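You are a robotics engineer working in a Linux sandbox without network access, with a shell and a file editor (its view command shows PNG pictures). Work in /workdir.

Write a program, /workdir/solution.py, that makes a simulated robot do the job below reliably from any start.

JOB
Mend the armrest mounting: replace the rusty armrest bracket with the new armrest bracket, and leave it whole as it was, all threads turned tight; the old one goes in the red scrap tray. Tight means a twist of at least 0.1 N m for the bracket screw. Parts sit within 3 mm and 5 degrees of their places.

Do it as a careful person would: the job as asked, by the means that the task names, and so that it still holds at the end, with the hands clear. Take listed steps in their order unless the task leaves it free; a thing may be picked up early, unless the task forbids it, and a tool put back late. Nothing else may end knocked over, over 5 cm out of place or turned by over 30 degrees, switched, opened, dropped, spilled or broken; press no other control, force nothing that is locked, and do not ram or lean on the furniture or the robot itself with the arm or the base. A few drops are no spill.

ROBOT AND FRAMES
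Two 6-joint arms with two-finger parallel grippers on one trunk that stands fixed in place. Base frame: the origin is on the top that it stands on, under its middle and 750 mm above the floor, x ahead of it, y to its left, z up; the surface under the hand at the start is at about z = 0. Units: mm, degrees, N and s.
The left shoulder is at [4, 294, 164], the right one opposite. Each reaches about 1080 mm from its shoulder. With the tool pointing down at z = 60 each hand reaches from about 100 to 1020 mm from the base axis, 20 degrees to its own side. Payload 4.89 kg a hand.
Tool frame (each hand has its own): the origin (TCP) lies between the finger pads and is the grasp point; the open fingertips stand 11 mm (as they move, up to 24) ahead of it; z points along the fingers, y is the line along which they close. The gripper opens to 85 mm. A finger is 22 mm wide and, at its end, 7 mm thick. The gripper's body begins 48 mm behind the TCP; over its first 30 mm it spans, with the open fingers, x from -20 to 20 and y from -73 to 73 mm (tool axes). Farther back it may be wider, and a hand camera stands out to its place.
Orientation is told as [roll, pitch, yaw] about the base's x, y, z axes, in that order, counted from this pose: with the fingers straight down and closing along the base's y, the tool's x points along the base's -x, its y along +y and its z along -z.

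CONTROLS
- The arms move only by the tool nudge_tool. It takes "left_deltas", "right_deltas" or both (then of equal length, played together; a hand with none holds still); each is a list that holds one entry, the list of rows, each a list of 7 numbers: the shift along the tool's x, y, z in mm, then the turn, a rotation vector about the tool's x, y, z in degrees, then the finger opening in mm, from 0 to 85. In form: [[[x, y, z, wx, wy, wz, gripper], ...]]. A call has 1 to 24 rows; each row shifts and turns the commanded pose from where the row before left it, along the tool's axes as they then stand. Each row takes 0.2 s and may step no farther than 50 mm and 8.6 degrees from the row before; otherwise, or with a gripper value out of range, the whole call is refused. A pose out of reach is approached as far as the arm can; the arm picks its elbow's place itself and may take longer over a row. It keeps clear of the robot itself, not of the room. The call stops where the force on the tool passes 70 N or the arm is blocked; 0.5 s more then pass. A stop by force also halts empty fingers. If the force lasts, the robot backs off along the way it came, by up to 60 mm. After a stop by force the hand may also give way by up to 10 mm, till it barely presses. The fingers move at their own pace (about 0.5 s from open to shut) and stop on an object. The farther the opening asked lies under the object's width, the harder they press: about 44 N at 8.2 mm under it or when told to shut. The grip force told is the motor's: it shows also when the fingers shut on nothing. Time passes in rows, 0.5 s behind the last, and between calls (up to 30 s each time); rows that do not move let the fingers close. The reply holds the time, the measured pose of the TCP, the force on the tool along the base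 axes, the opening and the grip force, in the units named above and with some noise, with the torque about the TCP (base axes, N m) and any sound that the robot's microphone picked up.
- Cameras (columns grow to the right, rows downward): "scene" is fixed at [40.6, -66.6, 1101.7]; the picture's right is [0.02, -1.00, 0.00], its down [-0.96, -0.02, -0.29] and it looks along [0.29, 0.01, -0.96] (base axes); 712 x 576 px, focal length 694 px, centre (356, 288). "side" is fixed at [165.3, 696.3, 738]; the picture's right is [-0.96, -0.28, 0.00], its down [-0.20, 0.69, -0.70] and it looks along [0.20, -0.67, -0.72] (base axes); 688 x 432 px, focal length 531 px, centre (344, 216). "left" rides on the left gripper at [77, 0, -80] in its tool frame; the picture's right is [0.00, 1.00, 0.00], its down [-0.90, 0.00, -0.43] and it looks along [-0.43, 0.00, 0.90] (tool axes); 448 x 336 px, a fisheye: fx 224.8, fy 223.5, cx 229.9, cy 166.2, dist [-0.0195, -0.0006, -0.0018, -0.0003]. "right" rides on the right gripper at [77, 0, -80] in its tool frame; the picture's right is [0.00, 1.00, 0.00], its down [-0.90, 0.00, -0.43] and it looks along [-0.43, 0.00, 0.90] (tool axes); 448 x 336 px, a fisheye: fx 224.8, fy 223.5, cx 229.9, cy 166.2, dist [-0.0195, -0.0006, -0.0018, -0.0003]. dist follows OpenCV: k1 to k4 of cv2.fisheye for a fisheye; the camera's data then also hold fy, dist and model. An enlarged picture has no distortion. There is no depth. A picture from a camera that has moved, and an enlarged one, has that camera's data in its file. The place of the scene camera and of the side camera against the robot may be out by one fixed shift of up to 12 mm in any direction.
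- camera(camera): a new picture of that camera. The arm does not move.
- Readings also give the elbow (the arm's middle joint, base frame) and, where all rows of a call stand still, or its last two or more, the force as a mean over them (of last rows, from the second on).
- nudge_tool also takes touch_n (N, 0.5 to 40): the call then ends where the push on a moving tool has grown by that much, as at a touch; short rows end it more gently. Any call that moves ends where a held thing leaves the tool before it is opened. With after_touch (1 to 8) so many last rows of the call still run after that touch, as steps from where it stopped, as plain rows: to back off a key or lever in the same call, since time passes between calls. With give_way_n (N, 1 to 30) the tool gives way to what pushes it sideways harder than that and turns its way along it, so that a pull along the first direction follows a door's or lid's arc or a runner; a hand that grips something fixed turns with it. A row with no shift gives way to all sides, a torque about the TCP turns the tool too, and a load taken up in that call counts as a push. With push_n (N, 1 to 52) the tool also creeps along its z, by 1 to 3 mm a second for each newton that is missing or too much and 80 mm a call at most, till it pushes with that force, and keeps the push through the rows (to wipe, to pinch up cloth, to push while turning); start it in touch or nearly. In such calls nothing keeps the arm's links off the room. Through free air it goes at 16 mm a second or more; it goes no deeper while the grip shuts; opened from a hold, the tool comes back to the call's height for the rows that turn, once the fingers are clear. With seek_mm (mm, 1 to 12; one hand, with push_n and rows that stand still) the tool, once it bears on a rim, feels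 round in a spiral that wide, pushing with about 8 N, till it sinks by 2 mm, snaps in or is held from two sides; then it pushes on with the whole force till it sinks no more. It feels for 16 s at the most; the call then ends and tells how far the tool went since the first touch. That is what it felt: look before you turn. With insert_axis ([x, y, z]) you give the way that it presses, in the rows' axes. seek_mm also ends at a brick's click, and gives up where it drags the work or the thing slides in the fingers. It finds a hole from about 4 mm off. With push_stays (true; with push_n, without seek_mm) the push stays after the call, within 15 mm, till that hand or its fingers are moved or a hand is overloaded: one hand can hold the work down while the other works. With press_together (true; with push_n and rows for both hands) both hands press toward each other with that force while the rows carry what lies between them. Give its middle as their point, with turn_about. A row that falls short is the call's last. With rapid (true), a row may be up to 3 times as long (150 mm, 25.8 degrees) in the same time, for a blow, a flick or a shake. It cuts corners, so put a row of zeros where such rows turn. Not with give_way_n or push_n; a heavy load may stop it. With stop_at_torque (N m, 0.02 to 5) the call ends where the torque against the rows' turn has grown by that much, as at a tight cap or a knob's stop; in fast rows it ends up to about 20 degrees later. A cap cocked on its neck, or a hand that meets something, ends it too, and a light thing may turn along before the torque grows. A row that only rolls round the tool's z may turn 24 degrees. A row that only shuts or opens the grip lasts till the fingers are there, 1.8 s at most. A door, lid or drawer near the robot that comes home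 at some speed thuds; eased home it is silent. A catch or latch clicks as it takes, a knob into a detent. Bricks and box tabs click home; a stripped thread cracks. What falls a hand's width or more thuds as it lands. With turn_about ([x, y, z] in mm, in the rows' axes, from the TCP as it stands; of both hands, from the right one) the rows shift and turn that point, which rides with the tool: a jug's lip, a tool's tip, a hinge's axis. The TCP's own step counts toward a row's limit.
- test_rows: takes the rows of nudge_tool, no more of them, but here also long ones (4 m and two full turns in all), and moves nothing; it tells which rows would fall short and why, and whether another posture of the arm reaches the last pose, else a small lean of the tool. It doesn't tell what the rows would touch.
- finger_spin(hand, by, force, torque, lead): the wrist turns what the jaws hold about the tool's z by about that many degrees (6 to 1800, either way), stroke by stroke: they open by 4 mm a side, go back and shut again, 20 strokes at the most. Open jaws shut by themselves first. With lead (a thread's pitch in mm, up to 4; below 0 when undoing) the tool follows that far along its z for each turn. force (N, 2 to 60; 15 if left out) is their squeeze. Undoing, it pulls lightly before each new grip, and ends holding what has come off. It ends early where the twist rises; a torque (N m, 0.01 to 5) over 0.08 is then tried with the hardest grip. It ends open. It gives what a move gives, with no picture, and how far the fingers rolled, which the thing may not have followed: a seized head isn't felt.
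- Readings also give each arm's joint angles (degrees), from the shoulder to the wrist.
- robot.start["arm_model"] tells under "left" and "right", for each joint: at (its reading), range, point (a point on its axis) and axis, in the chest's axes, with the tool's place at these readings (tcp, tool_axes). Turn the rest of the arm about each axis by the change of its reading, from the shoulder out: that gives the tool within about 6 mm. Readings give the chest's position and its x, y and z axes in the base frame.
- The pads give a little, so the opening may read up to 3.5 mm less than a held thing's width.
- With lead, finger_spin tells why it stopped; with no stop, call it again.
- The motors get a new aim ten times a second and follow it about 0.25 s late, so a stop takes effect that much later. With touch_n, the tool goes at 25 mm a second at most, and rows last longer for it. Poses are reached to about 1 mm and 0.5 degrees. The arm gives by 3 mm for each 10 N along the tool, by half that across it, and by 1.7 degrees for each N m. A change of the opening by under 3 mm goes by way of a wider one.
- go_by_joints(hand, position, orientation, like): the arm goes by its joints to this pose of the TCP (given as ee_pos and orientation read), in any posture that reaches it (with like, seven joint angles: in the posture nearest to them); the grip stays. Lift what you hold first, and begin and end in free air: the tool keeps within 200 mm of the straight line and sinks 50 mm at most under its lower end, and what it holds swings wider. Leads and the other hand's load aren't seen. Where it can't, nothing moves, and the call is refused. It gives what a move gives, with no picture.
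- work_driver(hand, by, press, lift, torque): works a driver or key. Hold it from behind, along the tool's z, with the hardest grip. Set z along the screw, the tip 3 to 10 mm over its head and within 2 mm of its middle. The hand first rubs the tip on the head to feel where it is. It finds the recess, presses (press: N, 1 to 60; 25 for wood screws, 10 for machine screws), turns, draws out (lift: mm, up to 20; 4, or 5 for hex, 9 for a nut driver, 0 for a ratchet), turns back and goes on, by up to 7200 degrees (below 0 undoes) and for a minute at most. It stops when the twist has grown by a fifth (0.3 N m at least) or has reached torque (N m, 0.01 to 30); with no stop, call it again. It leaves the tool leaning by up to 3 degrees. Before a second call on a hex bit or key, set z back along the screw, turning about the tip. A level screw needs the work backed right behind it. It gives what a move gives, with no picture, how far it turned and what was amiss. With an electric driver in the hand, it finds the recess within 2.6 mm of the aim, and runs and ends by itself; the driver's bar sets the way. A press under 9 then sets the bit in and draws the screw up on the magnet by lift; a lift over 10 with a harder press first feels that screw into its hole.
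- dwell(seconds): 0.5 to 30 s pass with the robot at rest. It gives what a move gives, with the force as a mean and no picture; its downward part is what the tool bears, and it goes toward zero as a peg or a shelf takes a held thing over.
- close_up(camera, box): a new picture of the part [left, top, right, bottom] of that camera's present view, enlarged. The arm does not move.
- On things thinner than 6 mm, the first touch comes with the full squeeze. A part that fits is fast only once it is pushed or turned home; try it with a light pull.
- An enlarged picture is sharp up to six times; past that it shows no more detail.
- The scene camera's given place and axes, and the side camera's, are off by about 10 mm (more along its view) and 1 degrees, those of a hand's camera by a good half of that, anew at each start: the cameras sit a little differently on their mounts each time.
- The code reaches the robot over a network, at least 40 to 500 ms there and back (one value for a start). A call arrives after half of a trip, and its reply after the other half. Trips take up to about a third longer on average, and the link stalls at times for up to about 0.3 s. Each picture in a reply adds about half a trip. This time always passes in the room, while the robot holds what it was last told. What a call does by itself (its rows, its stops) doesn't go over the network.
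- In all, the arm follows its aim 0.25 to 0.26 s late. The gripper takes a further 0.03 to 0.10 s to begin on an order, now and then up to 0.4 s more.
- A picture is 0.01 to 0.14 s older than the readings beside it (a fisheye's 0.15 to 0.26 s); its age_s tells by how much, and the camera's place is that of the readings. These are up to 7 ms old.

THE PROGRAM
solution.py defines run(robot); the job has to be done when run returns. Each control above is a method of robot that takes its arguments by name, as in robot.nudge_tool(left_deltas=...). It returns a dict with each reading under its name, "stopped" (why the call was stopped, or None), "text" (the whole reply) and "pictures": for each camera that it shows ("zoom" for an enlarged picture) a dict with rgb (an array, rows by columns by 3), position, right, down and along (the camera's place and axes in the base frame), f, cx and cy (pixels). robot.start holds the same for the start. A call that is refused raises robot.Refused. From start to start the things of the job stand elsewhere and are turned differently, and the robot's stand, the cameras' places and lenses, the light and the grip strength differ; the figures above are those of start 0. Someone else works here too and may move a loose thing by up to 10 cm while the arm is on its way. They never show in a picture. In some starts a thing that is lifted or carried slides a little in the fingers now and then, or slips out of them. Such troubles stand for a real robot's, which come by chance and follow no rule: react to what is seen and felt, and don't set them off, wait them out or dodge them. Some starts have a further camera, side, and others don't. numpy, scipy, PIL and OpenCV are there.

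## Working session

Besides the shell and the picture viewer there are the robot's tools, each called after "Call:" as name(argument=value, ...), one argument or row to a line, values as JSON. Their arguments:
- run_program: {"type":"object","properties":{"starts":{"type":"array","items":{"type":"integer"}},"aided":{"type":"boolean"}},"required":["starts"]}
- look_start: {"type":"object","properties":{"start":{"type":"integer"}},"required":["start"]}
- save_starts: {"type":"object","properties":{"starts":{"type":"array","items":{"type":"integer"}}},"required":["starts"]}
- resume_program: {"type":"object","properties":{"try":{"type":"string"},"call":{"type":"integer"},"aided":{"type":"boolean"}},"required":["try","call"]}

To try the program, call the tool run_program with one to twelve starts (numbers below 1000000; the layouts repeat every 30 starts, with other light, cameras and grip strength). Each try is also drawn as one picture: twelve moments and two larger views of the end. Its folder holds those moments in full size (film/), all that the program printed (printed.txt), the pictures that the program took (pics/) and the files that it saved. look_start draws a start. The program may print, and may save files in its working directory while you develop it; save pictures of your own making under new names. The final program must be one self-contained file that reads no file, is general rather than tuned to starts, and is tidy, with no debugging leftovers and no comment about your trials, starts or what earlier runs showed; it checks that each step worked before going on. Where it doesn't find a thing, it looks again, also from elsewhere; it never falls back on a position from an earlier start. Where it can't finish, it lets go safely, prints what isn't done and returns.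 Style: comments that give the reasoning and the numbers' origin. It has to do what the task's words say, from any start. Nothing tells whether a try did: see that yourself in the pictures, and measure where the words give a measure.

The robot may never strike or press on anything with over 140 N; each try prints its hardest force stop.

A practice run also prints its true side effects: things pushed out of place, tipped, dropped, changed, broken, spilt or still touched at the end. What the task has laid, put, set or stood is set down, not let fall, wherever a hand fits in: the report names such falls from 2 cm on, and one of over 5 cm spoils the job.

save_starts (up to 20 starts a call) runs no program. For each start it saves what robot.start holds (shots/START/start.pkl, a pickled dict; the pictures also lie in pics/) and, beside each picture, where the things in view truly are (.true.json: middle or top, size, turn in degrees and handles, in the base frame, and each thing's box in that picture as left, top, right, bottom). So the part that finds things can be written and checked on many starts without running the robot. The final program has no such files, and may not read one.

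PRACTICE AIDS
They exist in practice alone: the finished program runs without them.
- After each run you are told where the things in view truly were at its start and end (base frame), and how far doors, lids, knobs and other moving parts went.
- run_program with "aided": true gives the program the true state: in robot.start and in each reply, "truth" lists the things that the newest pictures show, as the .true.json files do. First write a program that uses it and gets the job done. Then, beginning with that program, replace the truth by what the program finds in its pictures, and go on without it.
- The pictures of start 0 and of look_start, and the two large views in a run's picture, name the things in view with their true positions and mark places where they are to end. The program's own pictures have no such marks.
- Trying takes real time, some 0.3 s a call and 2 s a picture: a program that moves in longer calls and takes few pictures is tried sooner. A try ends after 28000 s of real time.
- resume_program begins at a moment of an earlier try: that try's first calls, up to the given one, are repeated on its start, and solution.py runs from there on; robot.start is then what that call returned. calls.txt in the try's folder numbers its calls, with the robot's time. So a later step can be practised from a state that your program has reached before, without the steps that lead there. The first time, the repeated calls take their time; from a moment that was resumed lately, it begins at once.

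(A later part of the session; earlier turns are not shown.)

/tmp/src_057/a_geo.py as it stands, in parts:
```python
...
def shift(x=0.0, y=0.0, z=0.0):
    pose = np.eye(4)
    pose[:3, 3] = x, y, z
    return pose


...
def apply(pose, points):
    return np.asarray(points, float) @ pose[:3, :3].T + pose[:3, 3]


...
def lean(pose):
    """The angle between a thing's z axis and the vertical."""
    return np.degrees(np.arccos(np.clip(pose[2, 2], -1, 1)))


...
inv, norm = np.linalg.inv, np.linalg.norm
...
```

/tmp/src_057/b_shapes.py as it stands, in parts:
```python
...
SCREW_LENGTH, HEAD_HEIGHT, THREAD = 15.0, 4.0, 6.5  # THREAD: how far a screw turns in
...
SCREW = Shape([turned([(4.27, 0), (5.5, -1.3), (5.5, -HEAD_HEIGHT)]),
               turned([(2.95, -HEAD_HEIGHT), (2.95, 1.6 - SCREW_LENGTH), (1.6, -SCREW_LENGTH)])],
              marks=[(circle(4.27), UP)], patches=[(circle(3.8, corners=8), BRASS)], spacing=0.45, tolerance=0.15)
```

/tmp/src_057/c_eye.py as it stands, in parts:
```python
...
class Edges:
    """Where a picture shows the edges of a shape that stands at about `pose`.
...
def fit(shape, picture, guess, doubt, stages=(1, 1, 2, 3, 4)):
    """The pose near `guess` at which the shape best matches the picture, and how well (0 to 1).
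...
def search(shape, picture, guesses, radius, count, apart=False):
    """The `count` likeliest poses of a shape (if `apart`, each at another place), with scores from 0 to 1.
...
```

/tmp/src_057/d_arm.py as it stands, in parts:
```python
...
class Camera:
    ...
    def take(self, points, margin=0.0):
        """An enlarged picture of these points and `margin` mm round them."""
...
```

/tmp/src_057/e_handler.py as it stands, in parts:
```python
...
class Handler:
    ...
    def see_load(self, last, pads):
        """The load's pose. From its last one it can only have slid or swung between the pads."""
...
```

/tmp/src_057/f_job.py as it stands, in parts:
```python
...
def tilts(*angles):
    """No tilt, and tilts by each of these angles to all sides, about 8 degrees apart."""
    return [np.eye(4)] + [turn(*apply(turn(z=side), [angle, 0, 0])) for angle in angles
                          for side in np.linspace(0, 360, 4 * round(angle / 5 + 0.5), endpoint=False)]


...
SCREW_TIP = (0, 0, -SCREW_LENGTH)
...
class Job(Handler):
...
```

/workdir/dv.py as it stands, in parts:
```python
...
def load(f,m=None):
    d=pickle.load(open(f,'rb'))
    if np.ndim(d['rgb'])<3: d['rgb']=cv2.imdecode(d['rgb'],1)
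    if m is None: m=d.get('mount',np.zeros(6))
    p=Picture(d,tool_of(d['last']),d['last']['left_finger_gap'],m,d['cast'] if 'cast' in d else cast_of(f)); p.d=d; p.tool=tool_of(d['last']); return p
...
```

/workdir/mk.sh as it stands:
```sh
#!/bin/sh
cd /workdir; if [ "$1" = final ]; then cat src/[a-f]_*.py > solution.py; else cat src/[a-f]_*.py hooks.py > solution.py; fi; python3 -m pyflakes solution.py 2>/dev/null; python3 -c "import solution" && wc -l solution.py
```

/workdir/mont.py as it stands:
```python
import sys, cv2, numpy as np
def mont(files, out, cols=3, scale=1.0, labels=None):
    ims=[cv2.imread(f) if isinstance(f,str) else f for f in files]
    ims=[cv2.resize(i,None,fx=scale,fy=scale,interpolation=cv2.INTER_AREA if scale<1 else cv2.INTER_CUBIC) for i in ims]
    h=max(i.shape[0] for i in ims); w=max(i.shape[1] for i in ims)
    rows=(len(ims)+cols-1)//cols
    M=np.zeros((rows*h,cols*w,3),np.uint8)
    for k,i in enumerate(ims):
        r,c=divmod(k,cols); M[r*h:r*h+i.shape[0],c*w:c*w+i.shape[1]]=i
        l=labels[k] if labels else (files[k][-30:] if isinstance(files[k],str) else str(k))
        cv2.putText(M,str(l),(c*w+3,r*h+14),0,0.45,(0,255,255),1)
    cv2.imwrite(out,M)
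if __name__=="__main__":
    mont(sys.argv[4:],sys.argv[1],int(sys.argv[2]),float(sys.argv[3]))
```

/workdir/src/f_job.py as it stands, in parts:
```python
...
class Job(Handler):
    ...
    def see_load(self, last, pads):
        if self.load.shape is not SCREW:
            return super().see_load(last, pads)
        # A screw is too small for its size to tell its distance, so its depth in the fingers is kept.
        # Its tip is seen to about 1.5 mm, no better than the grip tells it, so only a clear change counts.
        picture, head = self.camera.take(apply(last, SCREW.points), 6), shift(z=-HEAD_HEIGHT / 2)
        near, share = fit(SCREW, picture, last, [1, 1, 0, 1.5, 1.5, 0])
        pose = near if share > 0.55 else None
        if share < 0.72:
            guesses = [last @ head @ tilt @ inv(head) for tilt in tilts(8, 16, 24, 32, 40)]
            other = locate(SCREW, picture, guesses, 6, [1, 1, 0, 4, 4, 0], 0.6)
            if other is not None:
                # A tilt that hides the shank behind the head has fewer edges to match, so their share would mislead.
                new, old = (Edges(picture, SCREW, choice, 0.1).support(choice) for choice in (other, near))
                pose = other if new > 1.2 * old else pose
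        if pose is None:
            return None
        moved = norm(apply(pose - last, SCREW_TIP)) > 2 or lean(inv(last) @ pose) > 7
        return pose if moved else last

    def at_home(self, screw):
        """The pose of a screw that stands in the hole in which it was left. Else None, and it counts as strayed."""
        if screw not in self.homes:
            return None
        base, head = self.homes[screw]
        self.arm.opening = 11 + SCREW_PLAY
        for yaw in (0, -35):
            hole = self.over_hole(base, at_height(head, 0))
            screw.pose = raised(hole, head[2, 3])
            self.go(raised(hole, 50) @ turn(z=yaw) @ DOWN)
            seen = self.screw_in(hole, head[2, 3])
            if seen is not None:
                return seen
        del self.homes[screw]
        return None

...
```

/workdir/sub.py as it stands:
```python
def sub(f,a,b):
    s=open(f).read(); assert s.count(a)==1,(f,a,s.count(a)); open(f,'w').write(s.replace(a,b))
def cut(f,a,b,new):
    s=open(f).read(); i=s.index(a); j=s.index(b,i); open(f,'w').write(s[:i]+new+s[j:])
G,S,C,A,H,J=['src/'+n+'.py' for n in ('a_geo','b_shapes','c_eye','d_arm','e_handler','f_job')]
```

```bash
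cd /workdir && cat > t59.py <<'E'
from dv import *
R=pickle.load(open('t58.pkl','rb'))
def f(c): return '%4s %2.0f° %.2f n%3.0f e%.1f'%(c['kind'],c['lean'],c['share'],c['sup'],c['err'])
for d,n,tt,last,C in R:
    near=max([c for c in C if c['kind']!='far'],key=lambda c:c['sup'])
    far=max([c for c in C if c['kind']=='far'],key=lambda c:c['sup'])
    fs=max([c for c in C if c['kind']=='far'],key=lambda c:c['share'])
    if tt>4 or near['share']<.62 or abs(far['lean']-tt)>8 or abs(near['lean']-tt)>7:
        print('%-14s %3d true %2d last %2.0f'%(d,n,tt,lean(last)),'|',f(C[0]),'|',f(near),'|',f(far),'|',f(fs),'| %.2f'%(far['sup']/max(near['sup'],1)))
E
python3 t59.py
```

```text
040_start30     43 true  0 last  0 | last  2° 0.63 n188 e0.2 | near  2° 0.75 n222 e0.5 |  far 10° 0.70 n214 e0.9 |  far  6° 0.76 n207 e1.1 | 0.97
040_start30     50 true  1 last  0 | last  2° 0.56 n169 e0.3 | near  3° 0.82 n222 e0.5 |  far 18° 0.78 n235 e1.0 |  far  3° 0.82 n227 e0.5 | 1.06
040_start30     69 true  6 last  0 | last  1° 0.52 n156 e1.5 | near  4° 0.86 n244 e1.7 |  far  6° 0.91 n252 e1.4 |  far  6° 0.91 n252 e1.4 | 1.04
040_start32     35 true  0 last  0 | last  0° 0.50 n157 e0.3 | near  3° 0.76 n206 e2.0 |  far  9° 0.75 n220 e2.1 |  far  3° 0.76 n208 e2.0 | 1.07
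040_start32     64 true  5 last  0 | last  3° 0.53 n161 e0.8 | near  4° 0.77 n217 e2.0 |  far  6° 0.87 n236 e1.9 |  far  6° 0.87 n236 e1.9 | 1.09
040_start33     40 true  0 last  0 | last  2° 0.69 n200 e1.1 | near  2° 0.72 n207 e1.2 |  far 18° 0.77 n245 e0.5 |  far 18° 0.77 n245 e0.5 | 1.19
040_start35     67 true  1 last  0 | last  1° 0.61 n184 e1.0 | near  1° 0.80 n244 e1.2 |  far 18° 0.81 n258 e0.7 |  far  1° 0.81 n242 e1.2 | 1.06
040_start35     72 true  7 last  0 | last  2° 0.58 n175 e0.5 | near  1° 0.73 n201 e1.6 |  far  7° 0.90 n259 e0.6 |  far  7° 0.90 n259 e0.6 | 1.28
044_start130    76 true 55 last 18 | last 17° 0.49 n146 e6.0 | near 22° 0.65 n202 e2.5 |  far 25° 0.71 n221 e2.3 |  far 28° 0.72 n201 e7.4 | 1.09
045_start1      50 true 11 last 12 | last 10° 0.67 n193 e0.9 | near  9° 0.80 n221 e0.9 |  far  9° 0.79 n225 e0.9 |  far  9° 0.79 n225 e0.9 | 1.02
045_start1      79 true 11 last 12 | last 10° 0.67 n191 e0.4 | near  9° 0.75 n198 e1.2 |  far  8° 0.78 n213 e1.3 |  far  8° 0.78 n213 e1.3 | 1.08
045_start2      51 true  9 last 12 | last 10° 0.55 n154 e0.5 | near  7° 0.73 n196 e1.0 |  far  6° 0.79 n215 e1.1 |  far  6° 0.79 n215 e1.1 | 1.10
045_start2      70 true 15 last 12 | last 11° 0.63 n181 e0.4 | near 12° 0.78 n206 e1.0 |  far 12° 0.73 n214 e0.7 |  far 12° 0.78 n204 e2.5 | 1.04
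045_start2      89 true  9 last 12 | last 14° 0.49 n156 e0.8 | near  7° 0.72 n193 e0.4 |  far  7° 0.79 n210 e0.3 |  far  7° 0.79 n210 e0.3 | 1.09
045_start4      44 true  1 last  0 | last  1° 0.54 n162 e0.9 | near  2° 0.79 n223 e1.6 |  far 18° 0.82 n244 e1.0 |  far 18° 0.82 n244 e1.0 | 1.09
045_start4      74 true 13 last 12 | last 16° 0.56 n157 e0.6 | near 11° 0.76 n227 e0.6 |  far 19° 0.71 n228 e0.7 |  far 11° 0.77 n227 e0.6 | 1.01
045_start6      45 true 11 last 12 | last 13° 0.42 n125 e0.1 | near  9° 0.82 n222 e1.6 |  far  9° 0.81 n219 e1.7 |  far  9° 0.81 n219 e1.7 | 0.98
045_start6      79 true 12 last 12 | last  9° 0.56 n158 e0.9 | near 10° 0.76 n216 e1.3 |  far 10° 0.75 n214 e1.3 |  far 10° 0.75 n214 e1.3 | 0.99
045_start6      83 true  6 last  0 | last  3° 0.59 n170 e0.4 | near  1° 0.76 n232 e0.5 |  far  6° 0.78 n237 e0.4 |  far  6° 0.78 n237 e0.4 | 1.02
045_start6      93 true  1 last  0 | last  8° 0.61 n202 e1.8 | last  8° 0.61 n202 e1.8 |  far  6° 0.72 n226 e0.4 |  far  6° 0.72 n226 e0.4 | 1.12
045_start7      55 true 11 last 12 | last 15° 0.58 n172 e1.0 | near  9° 0.79 n218 e0.9 |  far 17° 0.73 n218 e0.6 |  far  8° 0.77 n218 e0.9 | 1.00
045_start7      74 true 12 last 12 | last 12° 0.62 n188 e0.2 | near 10° 0.76 n224 e1.4 |  far 22° 0.72 n232 e0.9 |  far 10° 0.76 n220 e1.4 | 1.04
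045_start9      46 true 11 last 12 | last 18° 0.68 n215 e0.3 | near  9° 0.73 n215 e1.3 |  far  9° 0.80 n234 e1.3 |  far  9° 0.80 n234 e1.3 | 1.09
045_start9      65 true 11 last 11 | last 11° 0.58 n181 e0.4 | near  8° 0.78 n228 e1.6 |  far 32° 0.74 n237 e0.5 |  far  8° 0.77 n229 e1.6 | 1.04
049_start8     136 true 13 last 12 | last 11° 0.44 n124 e0.3 | near 10° 0.74 n235 e1.2 |  far 11° 0.80 n244 e1.3 |  far 11° 0.80 n244 e1.3 | 1.04
050_start11     50 true 13 last 12 | last 16° 0.62 n189 e0.2 | near 11° 0.83 n245 e0.3 |  far 11° 0.84 n243 e0.3 |  far 11° 0.84 n243 e0.3 | 0.99
050_start13     71 true 12 last 12 | last 15° 0.57 n171 e0.9 | near  9° 0.80 n236 e1.0 |  far 10° 0.79 n238 e0.8 |  far  9° 0.80 n236 e0.9 | 1.01
050_start13     95 true 18 last 12 | last 15° 0.40 n121 e2.2 | near 13° 0.56 n169 e3.9 |  far 19° 0.69 n179 e1.3 |  far 19° 0.69 n179 e1.3 | 1.06
050_start16     47 true 11 last 12 | last 13° 0.47 n135 e0.9 | near  8° 0.70 n201 e0.5 |  far  9° 0.76 n223 e0.3 |  far  9° 0.77 n210 e0.4 | 1.11
050_start16     71 true 11 last 12 | last 17° 0.60 n183 e0.5 | near  9° 0.79 n222 e0.6 |  far 20° 0.74 n227 e1.1 |  far  6° 0.81 n224 e0.5 | 1.02
050_start19     48 true 14 last 12 | last 11° 0.52 n157 e1.6 | near 10° 0.84 n228 e2.0 |  far  9° 0.84 n228 e2.0 |  far  9° 0.84 n228 e2.0 | 1.00
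050_start19     72 true 12 last 12 | last 11° 0.53 n149 e0.4 | near 10° 0.83 n227 e0.9 |  far 10° 0.83 n229 e0.9 |  far 10° 0.83 n229 e0.9 | 1.01
050_start19     91 true 15 last 12 | last 12° 0.53 n155 e1.6 | near 12° 0.83 n230 e1.4 |  far 12° 0.83 n230 e1.3 |  far 12° 0.83 n230 e1.3 | 1.00
050_start19    107 true 13 last 12 | last 12° 0.47 n136 e1.5 | near 11° 0.78 n218 e1.3 |  far 11° 0.79 n224 e1.3 |  far 11° 0.79 n224 e1.3 | 1.03
050_start22     46 true 13 last 12 | last 12° 0.59 n169 e0.9 | near 11° 0.86 n241 e1.2 |  far 11° 0.85 n237 e1.2 |  far 11° 0.85 n237 e1.2 | 0.98
050_start22     65 true 17 last 12 | last 13° 0.49 n137 e1.4 | near 12° 0.68 n206 e1.0 |  far 14° 0.77 n226 e1.1 |  far 14° 0.77 n226 e1.1 | 1.09
050_start22     84 true 12 last 12 | last 14° 0.58 n174 e0.7 | near  9° 0.87 n251 e0.8 |  far  9° 0.86 n250 e0.8 |  far  9° 0.86 n250 e0.8 | 1.00
050_start25     47 true 13 last 12 | last 11° 0.68 n196 e0.3 | near 11° 0.80 n227 e0.1 |  far 11° 0.80 n232 e0.2 |  far  8° 0.81 n222 e0.5 | 1.02
050_start26     56 true 12 last 12 | last 10° 0.55 n156 e1.6 | near  9° 0.72 n204 e0.8 |  far  9° 0.76 n208 e1.0 |  far  4° 0.77 n204 e1.7 | 1.02
050_start26     67 true 32 last 11 | last 11° 0.42 n126 e1.0 | near 13° 0.67 n181 e3.9 |  far 30° 0.87 n225 e1.3 |  far 30° 0.87 n225 e1.3 | 1.25
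050_start26    110 true 11 last 12 | last 10° 0.60 n181 e0.4 | near  9° 0.77 n220 e0.7 |  far  9° 0.77 n216 e0.7 |  far  9° 0.77 n216 e0.7 | 0.98
050_start28     48 true 10 last 12 | last 11° 0.47 n145 e0.4 | near  7° 0.87 n240 e0.7 |  far  6° 0.86 n236 e0.7 |  far  6° 0.86 n230 e0.7 | 0.98
050_start28     72 true 15 last 12 | last 13° 0.52 n152 e1.1 | near 11° 0.79 n234 e0.5 |  far 10° 0.81 n232 e0.2 |  far 10° 0.81 n231 e0.5 | 0.99
050_start3      48 true 10 last 12 | last 18° 0.70 n219 e1.1 | near  8° 0.86 n250 e0.7 |  far  8° 0.85 n250 e0.7 |  far  8° 0.85 n250 e0.7 | 1.00
050_start5      49 true  9 last 12 | last 15° 0.55 n165 e0.3 | near  7° 0.83 n244 e0.1 |  far  7° 0.87 n254 e0.1 |  far  7° 0.87 n254 e0.1 | 1.04
051_start1      45 true 11 last 12 | last 11° 0.52 n153 e0.2 | near  9° 0.88 n245 e1.4 |  far  9° 0.88 n238 e1.4 |  far  9° 0.88 n238 e1.4 | 0.97
051_start1      59 true 11 last 12 | last 10° 0.53 n164 e0.5 | near  9° 0.78 n217 e1.0 |  far  9° 0.78 n218 e1.0 |  far  9° 0.78 n218 e1.0 | 1.00
051_start1      78 true 12 last 12 | last 12° 0.57 n164 e0.2 | near  9° 0.81 n216 e0.9 |  far  9° 0.81 n219 e0.9 |  far  9° 0.81 n219 e0.9 | 1.01
051_start17     56 true 15 last 12 | last 10° 0.51 n153 e1.5 | near 11° 0.77 n222 e1.2 |  far 10° 0.78 n225 e1.5 |  far 10° 0.80 n221 e1.4 | 1.01
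051_start17     76 true 15 last 12 | last 12° 0.49 n140 e1.1 | near 12° 0.74 n210 e0.5 |  far 36° 0.70 n212 e1.4 |  far 12° 0.72 n210 e0.5 | 1.01
051_start26     63 true 16 last 12 | last 14° 0.50 n154 e0.4 | near 11° 0.69 n180 e1.4 |  far 25° 0.70 n223 e1.2 |  far 25° 0.70 n223 e1.2 | 1.24
051_start26     72 true 11 last 12 | last 10° 0.65 n193 e0.8 | near  9° 0.68 n194 e1.8 |  far  9° 0.70 n200 e1.7 |  far  5° 0.72 n193 e2.4 | 1.03
051_start26     91 true 13 last 13 | last 11° 0.50 n147 e0.2 | near 10° 0.71 n200 e1.5 |  far 22° 0.76 n230 e1.5 |  far 22° 0.76 n230 e1.5 | 1.15
051_start26     93 true 12 last 22 | last 22° 0.70 n208 e2.0 | near 19° 0.70 n210 e1.8 |  far 10° 0.76 n213 e2.0 |  far 10° 0.76 n213 e2.0 | 1.01
051_start26    100 true 16 last 12 | last 14° 0.55 n168 e1.2 | near 12° 0.66 n186 e1.5 |  far 12° 0.72 n203 e1.5 |  far 12° 0.72 n203 e1.5 | 1.09
051_start6      45 true 13 last 12 | last 16° 0.63 n179 e0.7 | near  8° 0.78 n218 e1.5 |  far  7° 0.80 n219 e1.3 |  far  8° 0.80 n216 e1.5 | 1.01
051_start6      69 true  9 last 12 | last 15° 0.52 n150 e0.8 | near  7° 0.93 n249 e1.1 |  far  7° 0.92 n249 e1.1 |  far  7° 0.92 n249 e1.1 | 1.00
051_start8      50 true  9 last 12 | last 17° 0.63 n189 e0.2 | near  7° 0.76 n228 e0.5 |  far  7° 0.80 n231 e0.6 |  far  7° 0.80 n231 e0.6 | 1.01
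051_start8      87 true 12 last 12 | last 12° 0.42 n129 e1.4 | near  9° 0.75 n227 e0.5 |  far  9° 0.75 n223 e0.5 |  far  9° 0.75 n223 e0.5 | 0.98
051_start8     101 true  1 last  0 | last  2° 0.56 n169 e0.7 | near  2° 0.74 n216 e0.6 |  far 11° 0.72 n218 e0.2 |  far  2° 0.73 n217 e0.6 | 1.01
056_start214    51 true 11 last 12 | last 11° 0.56 n169 e0.2 | near  9° 0.78 n227 e0.6 |  far  8° 0.82 n239 e0.6 |  far  8° 0.82 n239 e0.6 | 1.06
056_start214    60 true  0 last  0 | last  3° 0.70 n204 e1.5 | near  2° 0.78 n227 e1.8 |  far  9° 0.78 n249 e1.8 |  far  2° 0.79 n227 e1.8 | 1.10
057_start218    35 true  1 last  0 | last  4° 0.62 n182 e0.4 | near  3° 0.66 n207 e1.3 |  far 14° 0.66 n214 e1.5 |  far 16° 0.69 n210 e0.4 | 1.03
057_start218    77 true 15 last 12 | last 11° 0.59 n176 e0.2 | near 13° 0.82 n226 e0.8 |  far 13° 0.80 n223 e0.8 |  far 13° 0.80 n223 e0.8 | 0.98
057_start222    79 true 17 last 12 | last 12° 0.57 n163 e0.9 | near 14° 0.84 n236 e0.4 |  far 14° 0.83 n236 e0.4 |  far 14° 0.83 n235 e0.4 | 1.00
057_start231    61 true  1 last  0 | last  1° 0.57 n173 e0.4 | near  1° 0.74 n213 e1.2 |  far  9° 0.77 n226 e1.5 |  far  9° 0.77 n226 e1.5 | 1.07
057_start300    73 true  6 last  0 | last  2° 0.59 n173 e1.0 | near  1° 0.67 n201 e1.6 |  far  5° 0.81 n250 e0.9 |  far  5° 0.81 n250 e0.9 | 1.24
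057_start304    45 true  0 last  0 | last  3° 0.52 n153 e0.5 | near  2° 0.80 n214 e1.3 |  far 15° 0.72 n220 e1.9 |  far  2° 0.79 n217 e1.3 | 1.03
057_start305    39 true  0 last  0 | last  4° 0.69 n207 e0.3 | near  2° 0.80 n238 e0.4 |  far 10° 0.80 n238 e0.9 |  far  2° 0.80 n238 e0.4 | 1.00
057_start306    74 true 13 last 12 | last  9° 0.60 n171 e0.5 | near 11° 0.78 n215 e0.7 |  far 11° 0.78 n213 e0.8 |  far 11° 0.78 n213 e0.8 | 0.99
```

```bash
cd /workdir && cat > t60.py <<'E'
from dv import *
R=pickle.load(open('t58.pkl','rb'))
rows=[]
for d,n,tt,last,C in R:
    ok=[c for c in C if c['tint']>=.4]
    near=max([c for c in C if c['kind']!='far'],key=lambda c:c['sup'])
    far=max([c for c in C if c['kind']=='far'],key=lambda c:c['sup'])
    c=far if far['sup']>1.2*near['sup'] else near
    p=load(f'runs/{d}/p{n:03d}.pkl'); T=min([t for t in p.d['truth'] if t['name']=='bracket screw'],key=lambda t:norm(np.array(t['centre'])-last[:3,3]))
    el=norm((apply(last,[0,0,-7.5])-T['centre'])[:2])
    rows.append((d,n,tt,lean(last),el,c['lean'],c['err'],c['share'],c['tint'],norm(apply(c['pose']-last,SCREW_TIP)),c['rel'],c['kind']))
print('min share',sorted(round(r[7],2) for r in rows)[:12],'tint',sorted(round(r[8],2) for r in rows)[:5])
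print('last err',np.percentile([r[4] for r in rows],[50,90,97]),'seen err',np.percentile([r[6] for r in rows],[50,90,97]))
for r in sorted(rows,key=lambda r:-r[9])[:45]: print('%-14s %3d true %2d | last %2.0f e%.1f | seen %2.0f e%.1f sh %.2f tint %.1f tipmove %.1f rel %.0f %s'%r)
E
python3 t60.py
```

```text
min share [np.float64(0.56), np.float64(0.61), np.float64(0.65), np.float64(0.66), np.float64(0.66), np.float64(0.68), np.float64(0.68), np.float64(0.68), np.float64(0.7), np.float64(0.7), np.float64(0.7), np.float64(0.7)] tint [1.0, 1.0, 1.0, 1.0, 1.0]
last err [0.6  1.36 1.48] seen err [0.95 1.67 2.06]
050_start26     67 true 32 | last 11 e1.2 | seen 30 e1.3 sh 0.87 tint 1.0 tipmove 6.0 rel 42 far
044_start130    76 true 55 | last 18 e5.9 | seen 22 e2.5 sh 0.65 tint 1.0 tipmove 3.9 rel 4 near
051_start26     63 true 16 | last 12 e0.5 | seen 25 e1.2 sh 0.70 tint 1.0 tipmove 3.4 rel 15 far
057_start304    70 true  4 | last  0 e1.1 | seen  6 e1.1 sh 0.81 tint 1.0 tipmove 2.5 rel 5 near
057_start231    35 true  1 | last  0 e0.2 | seen  2 e2.1 sh 0.81 tint 1.0 tipmove 2.5 rel 2 near
049_start0      92 true  0 | last  0 e1.4 | seen  1 e0.9 sh 0.82 tint 1.0 tipmove 2.5 rel 2 near
057_start222    48 true  1 | last  0 e1.6 | seen  3 e1.1 sh 0.77 tint 1.0 tipmove 2.4 rel 2 near
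057_start222    83 true  4 | last  0 e0.8 | seen  1 e2.6 sh 0.68 tint 1.0 tipmove 2.3 rel 0 near
045_start1      50 true 11 | last 12 e1.4 | seen  9 e0.9 sh 0.80 tint 1.0 tipmove 2.3 rel 3 near
040_start32     69 true  1 | last  0 e0.0 | seen  2 e1.9 sh 0.87 tint 1.0 tipmove 2.1 rel 2 near
050_start13     95 true 18 | last 12 e1.9 | seen 13 e3.9 sh 0.56 tint 1.0 tipmove 2.1 rel 1 near
040_start32     40 true  0 | last  0 e0.5 | seen  2 e1.9 sh 0.89 tint 1.0 tipmove 2.1 rel 2 near
051_start26     93 true 12 | last 22 e1.9 | seen 19 e1.8 sh 0.70 tint 1.0 tipmove 2.0 rel 3 near
040_start32     45 true  1 | last  0 e0.6 | seen  2 e2.2 sh 0.86 tint 1.0 tipmove 2.0 rel 2 near
057_start302    60 true  1 | last  0 e1.4 | seen  3 e0.4 sh 0.76 tint 1.0 tipmove 2.0 rel 2 near
040_start32     35 true  0 | last  0 e0.2 | seen  3 e2.0 sh 0.76 tint 1.0 tipmove 2.0 rel 3 near
051_start26     72 true 11 | last 12 e0.7 | seen  9 e1.8 sh 0.68 tint 1.0 tipmove 2.0 rel 4 near
045_start9      65 true 11 | last 11 e0.2 | seen  8 e1.6 sh 0.78 tint 1.0 tipmove 2.0 rel 3 near
051_start8      87 true 12 | last 12 e1.8 | seen  9 e0.5 sh 0.75 tint 1.0 tipmove 1.9 rel 3 near
057_start303    48 true  1 | last  0 e1.5 | seen  1 e0.5 sh 0.87 tint 1.0 tipmove 1.9 rel 1 near
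057_start301    40 true  1 | last  0 e0.8 | seen  3 e0.8 sh 0.89 tint 1.0 tipmove 1.8 rel 3 near
057_start306    74 true 13 | last 12 e0.5 | seen 11 e0.7 sh 0.78 tint 1.0 tipmove 1.8 rel 5 near
051_start26     91 true 13 | last 13 e0.2 | seen 10 e1.5 sh 0.71 tint 1.0 tipmove 1.8 rel 3 near
050_start26     56 true 12 | last 12 e1.4 | seen  9 e0.8 sh 0.72 tint 1.0 tipmove 1.8 rel 5 near
050_start28     72 true 15 | last 12 e1.4 | seen 11 e0.5 sh 0.79 tint 1.0 tipmove 1.8 rel 2 near
057_start304    60 true  2 | last  0 e0.5 | seen  2 e1.8 sh 0.80 tint 1.0 tipmove 1.7 rel 2 near
057_start222    38 true  0 | last  0 e0.5 | seen  2 e1.1 sh 0.79 tint 1.0 tipmove 1.7 rel 3 near
056_start223    49 true  0 | last  0 e1.0 | seen  2 e0.8 sh 0.73 tint 1.0 tipmove 1.7 rel 2 near
050_start19     91 true 15 | last 12 e1.8 | seen 12 e1.4 sh 0.83 tint 1.0 tipmove 1.7 rel 2 near
051_start1      45 true 11 | last 12 e0.1 | seen  9 e1.4 sh 0.88 tint 1.0 tipmove 1.7 rel 3 near
040_start31     64 true  0 | last  0 e0.5 | seen  3 e1.4 sh 0.82 tint 1.0 tipmove 1.6 rel 2 near
040_start31     69 true  0 | last  0 e0.7 | seen  2 e0.7 sh 0.93 tint 1.0 tipmove 1.6 rel 2 near
045_start6      45 true 11 | last 12 e0.2 | seen  9 e1.6 sh 0.82 tint 1.0 tipmove 1.6 rel 3 near
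045_start7      74 true 12 | last 12 e0.4 | seen 10 e1.4 sh 0.76 tint 1.0 tipmove 1.6 rel 4 near
040_start35     62 true  0 | last  0 e0.6 | seen  3 e1.0 sh 0.77 tint 1.0 tipmove 1.6 rel 3 near
057_start231    66 true  0 | last  0 e0.8 | seen  2 e0.7 sh 0.87 tint 1.0 tipmove 1.6 rel 2 near
051_start17     76 true 15 | last 12 e1.2 | seen 12 e0.5 sh 0.74 tint 1.0 tipmove 1.6 rel 1 near
049_start8     165 true  1 | last  0 e0.9 | seen  3 e0.8 sh 0.74 tint 1.0 tipmove 1.6 rel 3 near
045_start6      93 true  1 | last  0 e1.2 | seen  8 e1.8 sh 0.61 tint 1.0 tipmove 1.6 rel 7 last
045_start2      89 true  9 | last 12 e0.8 | seen  7 e0.4 sh 0.72 tint 1.0 tipmove 1.6 rel 6 near
045_start1      79 true 11 | last 12 e0.2 | seen  9 e1.2 sh 0.75 tint 1.0 tipmove 1.6 rel 3 near
040_start32     59 true  0 | last  0 e0.6 | seen  2 e2.0 sh 0.86 tint 1.0 tipmove 1.6 rel 2 near
045_start4      44 true  1 | last  0 e1.0 | seen  2 e1.6 sh 0.79 tint 1.0 tipmove 1.5 rel 2 near
040_start31     35 true  1 | last  0 e1.1 | seen  3 e2.1 sh 0.70 tint 1.0 tipmove 1.5 rel 3 near
057_start218    35 true  1 | last  0 e0.3 | seen  3 e1.3 sh 0.66 tint 1.0 tipmove 1.5 rel 3 near
```

```bash
cd /workdir && cat > e58.py <<'E'
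from sub import *
cut(J,"        # A screw is too small for its size to tell its distance","    def at_home",'''        # A screw is too small for its size to tell its distance, so its depth in the fingers is kept.
        picture, head = self.camera.take(apply(last, SCREW.points), 6), shift(z=-HEAD_HEIGHT / 2)

        def support(result):
            """A tilt that hides the shank behind the head has fewer edges to match, so their share would mislead."""
            return Edges(picture, SCREW, result[0], 0.1).support(result[0])

        def best(guesses, radius, count, doubt):
            starts = [last] + [hit for hit, _ in search(SCREW, picture, guesses, radius, count)]
            return max((fit(SCREW, picture, start, [1, 1, 0, doubt, doubt, 0]) for start in starts), key=support)

        result = best([last], 2.5, 3, 1.5)
        if result[1] < 0.72:
            tilted = best([last @ head @ tilt @ inv(head) for tilt in tilts(8, 16, 24, 32, 40)], 6, 12, 4)
            result = tilted if support(tilted) > 1.2 * support(result) else result
        pose, share = result
        if share < 0.55:
            return None
        # The tip is seen to about 2 mm, no better than the grip tells it, so only a clear change counts.
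        moved = norm(apply(pose - last, SCREW_TIP)) > 3 or lean(inv(last) @ pose) > 8
        return pose if moved else last

''')
E
python3 e58.py; grep -n -A32 "rusty bracket in the tray" runs/057_start218/dev.txt | cut -c1-170; echo; for s in 222 231 225 300 301 302 303 304 305 306 307; do echo $s; sed -n '/done: the rusty bracket in the tray/,/done: the new bracket on/p' runs/057_start$s/dev.txt | grep -E "touch|release|trouble" | cut -c1-150; done
```

```text
85:done: the rusty bracket in the tray   [t 335, call 235]
86-   p053 NEW OK [203.2  84.8  33. ] -7.9 [0.84, 0.85] [1.0, 1.0] err [0.7 0.5 0. ] tilt 0/0
87-      grip t 346.1 [211.8, 144.6, 60.1] [-0.1, 0.0, -8.2] F [0.3, -0.7, -0.2] T [0.11, 0.04, 0.06] gap 26.2 
88-   p054 BARE OK [355.3 -44.3  75. ] -0.0 [0.92, 0.92] [1.0, 1.0] err [0.2 0.7 0. ] tilt 0/0
89-   p055 NEW OK [354.  -45.7 100.9] -0.3 [0.87, 0.88] [1.0, 1.0] err [0.1 0.3 0.8] tilt 0/0
90-      touch t 363.2 [356.9, 16.6, 110.8] [-0.3, 0.4, -0.2] F [-0.4, -2.0, -4.0] T [0.15, 0.02, 0.01] gap 26.2 
91-      touch t 366.3 [357.5, 16.4, 112.0] [-0.3, 0.6, -0.5] F [-3.0, -1.8, -4.8] T [0.17, 0.14, -0.12] gap 26.2 
92-      touch t 371.3 [354.6, 16.3, 108.9] [0.0, -0.2, 0.5] F [4.0, -0.7, -5.7] T [0.19, -0.14, 0.25] gap 26.2 
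93-      touch t 374.2 [355.2, 16.9, 110.4] [-0.6, 0.2, -0.1] F [0.0, -3.9, -5.4] T [0.1, -0.05, 0.05] gap 26.2 
94-      touch t 377.9 [356.1, 15.7, 109.4] [-0.2, 0.2, 0.0] F [-0.4, 0.7, -4.6] T [0.2, 0.03, -0.01] gap 26.2 
95-      touch t 380.7 [357.4, 16.2, 113.1] [-0.1, 0.4, -0.7] F [-4.5, 1.9, -4.9] T [0.2, 0.08, -0.19] gap 26.2 
96-      touch t 383.9 [355.8, 15.8, 116.7] [-0.1, 0.0, -0.2] F [2.1, -0.8, -4.0] T [0.16, -0.03, 0.07] gap 26.2 
97-trouble: the new bracket stopped 14.9 mm short of its place   [t 385, call 275]
98-   p056 BARE OK [355.5 -44.1  75. ] -0.1 [0.92, 0.92] [1.0, 1.0] err [0.2 0.9 0. ] tilt 0/0
99-   p057 NEW OK [353.6 -42.3 102.6] -0.3 [0.88, 0.89] [1.0, 1.0] err [ 0.7  0.7 -0. ] tilt 1/1
100-      touch t 401.8 [355.3, 17.3, 102.2] [-1.0, -0.2, 0.2] F [-0.4, -0.1, -2.7] T [0.19, -0.03, 0.0] gap 26.2 
101-      release: off [-0.1  0.6  0.4 -0.4 -0.3  0.3]
102-   p058 NEW OK [355.3 -43.8  75.5] 0.1 [0.92, 0.92] [1.0, 1.0] err [0.3 0.3 0.3] tilt 0/1
103-done: the new bracket on the pins   [t 406, call 292]
104-   p059 BLOCK OK [416.5 140.9  12. ] -91.1 [0.78, 0.82] [1.0] err [ 1.5 -0.1 -0. ] tilt 0/0
105-   p060 SCREW OK [414.8 107.1  19.4] 0.1 [0.45, 0.91] [1.0] err [ 1.1  0.1 -0.1] tilt 0/2
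106-      grip t 416.9 [415.0, 106.1, 39.1] [0.0, 0.0, -0.4] F [0.7, 0.4, 1.4] T [-0.01, 0.0, 0.0] gap 10.3 
107-   p061 NEW OK [355.2 -43.5  75. ] 0.2 [0.88, 0.88] [1.0, 1.0] err [0.2 0.5 0. ] tilt 0/0
108-   p062 SCREW OK [420.6 -42.5 101.1] 0.2 [0.57, 0.73] [1.0] err [ 1.1 -0.3  0.7] tilt 0/7
109-      touch t 429.9 [419.5, -43.5, 110.2] [0.2, 0.0, -0.4] F [0.0, -0.7, -0.5] T [-0.02, 0.01, -0.03] gap 10.3 
110-      touch t 433.5 [423.2, -44.1, 105.8] [0.1, 0.0, -0.4] F [-0.8, -1.8, -0.3] T [-0.05, 0.04, -0.01] gap 10.3 
111-      release: off [ 2.8 -0.8  0.7  0.1 -0.   0. ]
112-   p063 SCREW OK [421.7 -43.7  85.4] -0.1 [0.85, 0.9] [1.0] err [ 1.2  0.2 -0.1] tilt 0/4
113-done: screw 3 put in   [t 436, call 316]
114-   p064 BLOCK OK [416.1 140.8  12. ] -90.6 [0.86, 0.9] [1.0] err [ 1.1 -0.2 -0. ] tilt 0/0
115-   p065 SCREW OK [414.9 142.7  19.5] -0.0 [0.44, 0.82] [1.0] err [ 0.2  0.7 -0. ] tilt 0/2
116-      grip t 447.0 [416.4, 141.0, 38.1] [-0.3, -0.2, 0.0] F [0.3, 0.4, 0.0] T [-0.04, 0.02, 0.0] gap 10.6 
117-      STOP t 452.1 [415.3, 140.4, 60.5] [-0.3, -0.2, 0.0] F [-0.4, 0.3, -0.3] T [-0.02, -0.01, 0.01] gap 5.1 e commanded pose is now the measured one

222
      touch t 400.6 [405.1, 66.9, 101.1] [0.1, -0.1, 0.0] F [-0.2, 1.0, -0.9] T [0.05, -0.26, 0.07] gap 26.1 
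      release: off [-0.3  0.3  0.2 -0.   0.1 -0.1]
231
      touch t 452.2 [404.7, 66.0, 101.8] [-0.3, 0.0, -0.1] F [-0.1, 0.4, -1.1] T [0.1, 0.14, -0.12] gap 25.9 
      release: off [ 0.7 -0.   0.4 -0.3  0.  -0.1]
225
      touch t 380.0 [304.4, 66.5, 105.3] [0.1, 0.1, 179.8] F [0.0, -0.1, -4.3] T [0.15, -0.09, -0.07] gap 25.9 
      release: off [ 0.2  0.  -0.1 -0.1 -0.1 -0.1]
300
      touch t 448.8 [403.0, -33.6, 102.1] [0.2, -0.2, 0.3] F [0.7, -0.5, -2.7] T [0.15, -0.02, 0.01] gap 25.9 
      release: off [-0.7  0.3  0.3  0.1  0.1  0.3]
301
      touch t 462.2 [404.5, 65.8, 101.5] [-0.5, 0.2, 0.1] F [-1.4, 1.1, -2.0] T [-0.1, 0.11, -0.06] gap 25.9 
      release: off [-0.3 -0.5  0.1 -0.1  0.1  0. ]
302
      touch t 412.2 [405.7, 66.9, 100.7] [0.1, 0.5, -0.2] F [0.7, -0.5, -2.7] T [0.1, 0.16, 0.08] gap 26.0 
      release: off [-0.4  0.3  0.7  0.1 -0.   0. ]
303
      touch t 475.9 [354.6, -33.3, 101.3] [0.0, 0.0, 0.1] F [-1.2, -0.1, -2.7] T [0.03, -0.12, -0.1] gap 26.2 
      release: off [-0.5  0.3  0.1 -0.1  0.   0. ]
304
      touch t 382.4 [404.5, 66.0, 100.9] [-0.4, -0.3, 0.1] F [-0.8, 0.6, 0.0] T [0.09, 0.28, -0.01] gap 25.7 
      release: off [ 0.4  0.   0.4 -0.3 -0.1 -0.1]
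305
      touch t 405.6 [404.2, -33.3, 101.2] [0.2, -0.2, 0.2] F [-0.3, -0.7, -2.9] T [0.12, -0.02, -0.03] gap 25.9 
      release: off [ 0.4 -0.1  0.4  0.  -0.2  0.3]
306
trouble: stopped in row 8 (left hand): the held thing left the tool; the commanded pose is now the measured one   [t 361, call 245]
      touch t 407.1 [404.7, 15.8, 105.4] [-0.4, -0.6, 0.3] F [0.6, 0.2, -3.2] T [0.16, -0.12, -0.01] gap 25.9 
      release: off [-0.  -0.4  0.1 -0.3 -0.4  0.2]
307
      touch t 398.6 [405.8, 66.0, 101.2] [0.1, -0.2, 0.3] F [-0.8, -0.5, -3.3] T [0.07, -0.12, -0.03] gap 26.2 
      release: off [-0.2 -0.3  0.2 -0.   0.   0.1]
```

```bash
cd /workdir && ./mk.sh && awk 'length>120' src/*.py; cat > t61.py <<'E'
from dv import *
import types
for d,n in (('057_start222',36),('057_start222',38),('050_start26',67),('057_start300',73)):
    L=pickle.load(open(f'runs/{d}/log.pkl','rb')); e=[e for e in L if e['n']==n][0]; p=load(f'runs/{d}/p{n:03d}.pkl')
    j=types.SimpleNamespace(load=types.SimpleNamespace(shape=SCREW),camera=types.SimpleNamespace(take=lambda *a:p))
    q=Job.see_load(j,e['guesses'][0],None); print(d,n,lean(e['guesses'][0]),lean(q))
E
python3 t61.py; cat f.sh
```

```text
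1805 solution.py
057_start222 36 0.09999984768655529 0.09999984768655529
057_start222 38 0.14142132033507324 0.14142132033507324
050_start26 67 11.40326978651046 30.24661404459655
057_start300 73 0.3000000000017412 0.3000000000017412
#!/bin/sh
sed -e 's/  */ /g' -e 's/\[ /[/g' | cut -c1-${1:-140}
```

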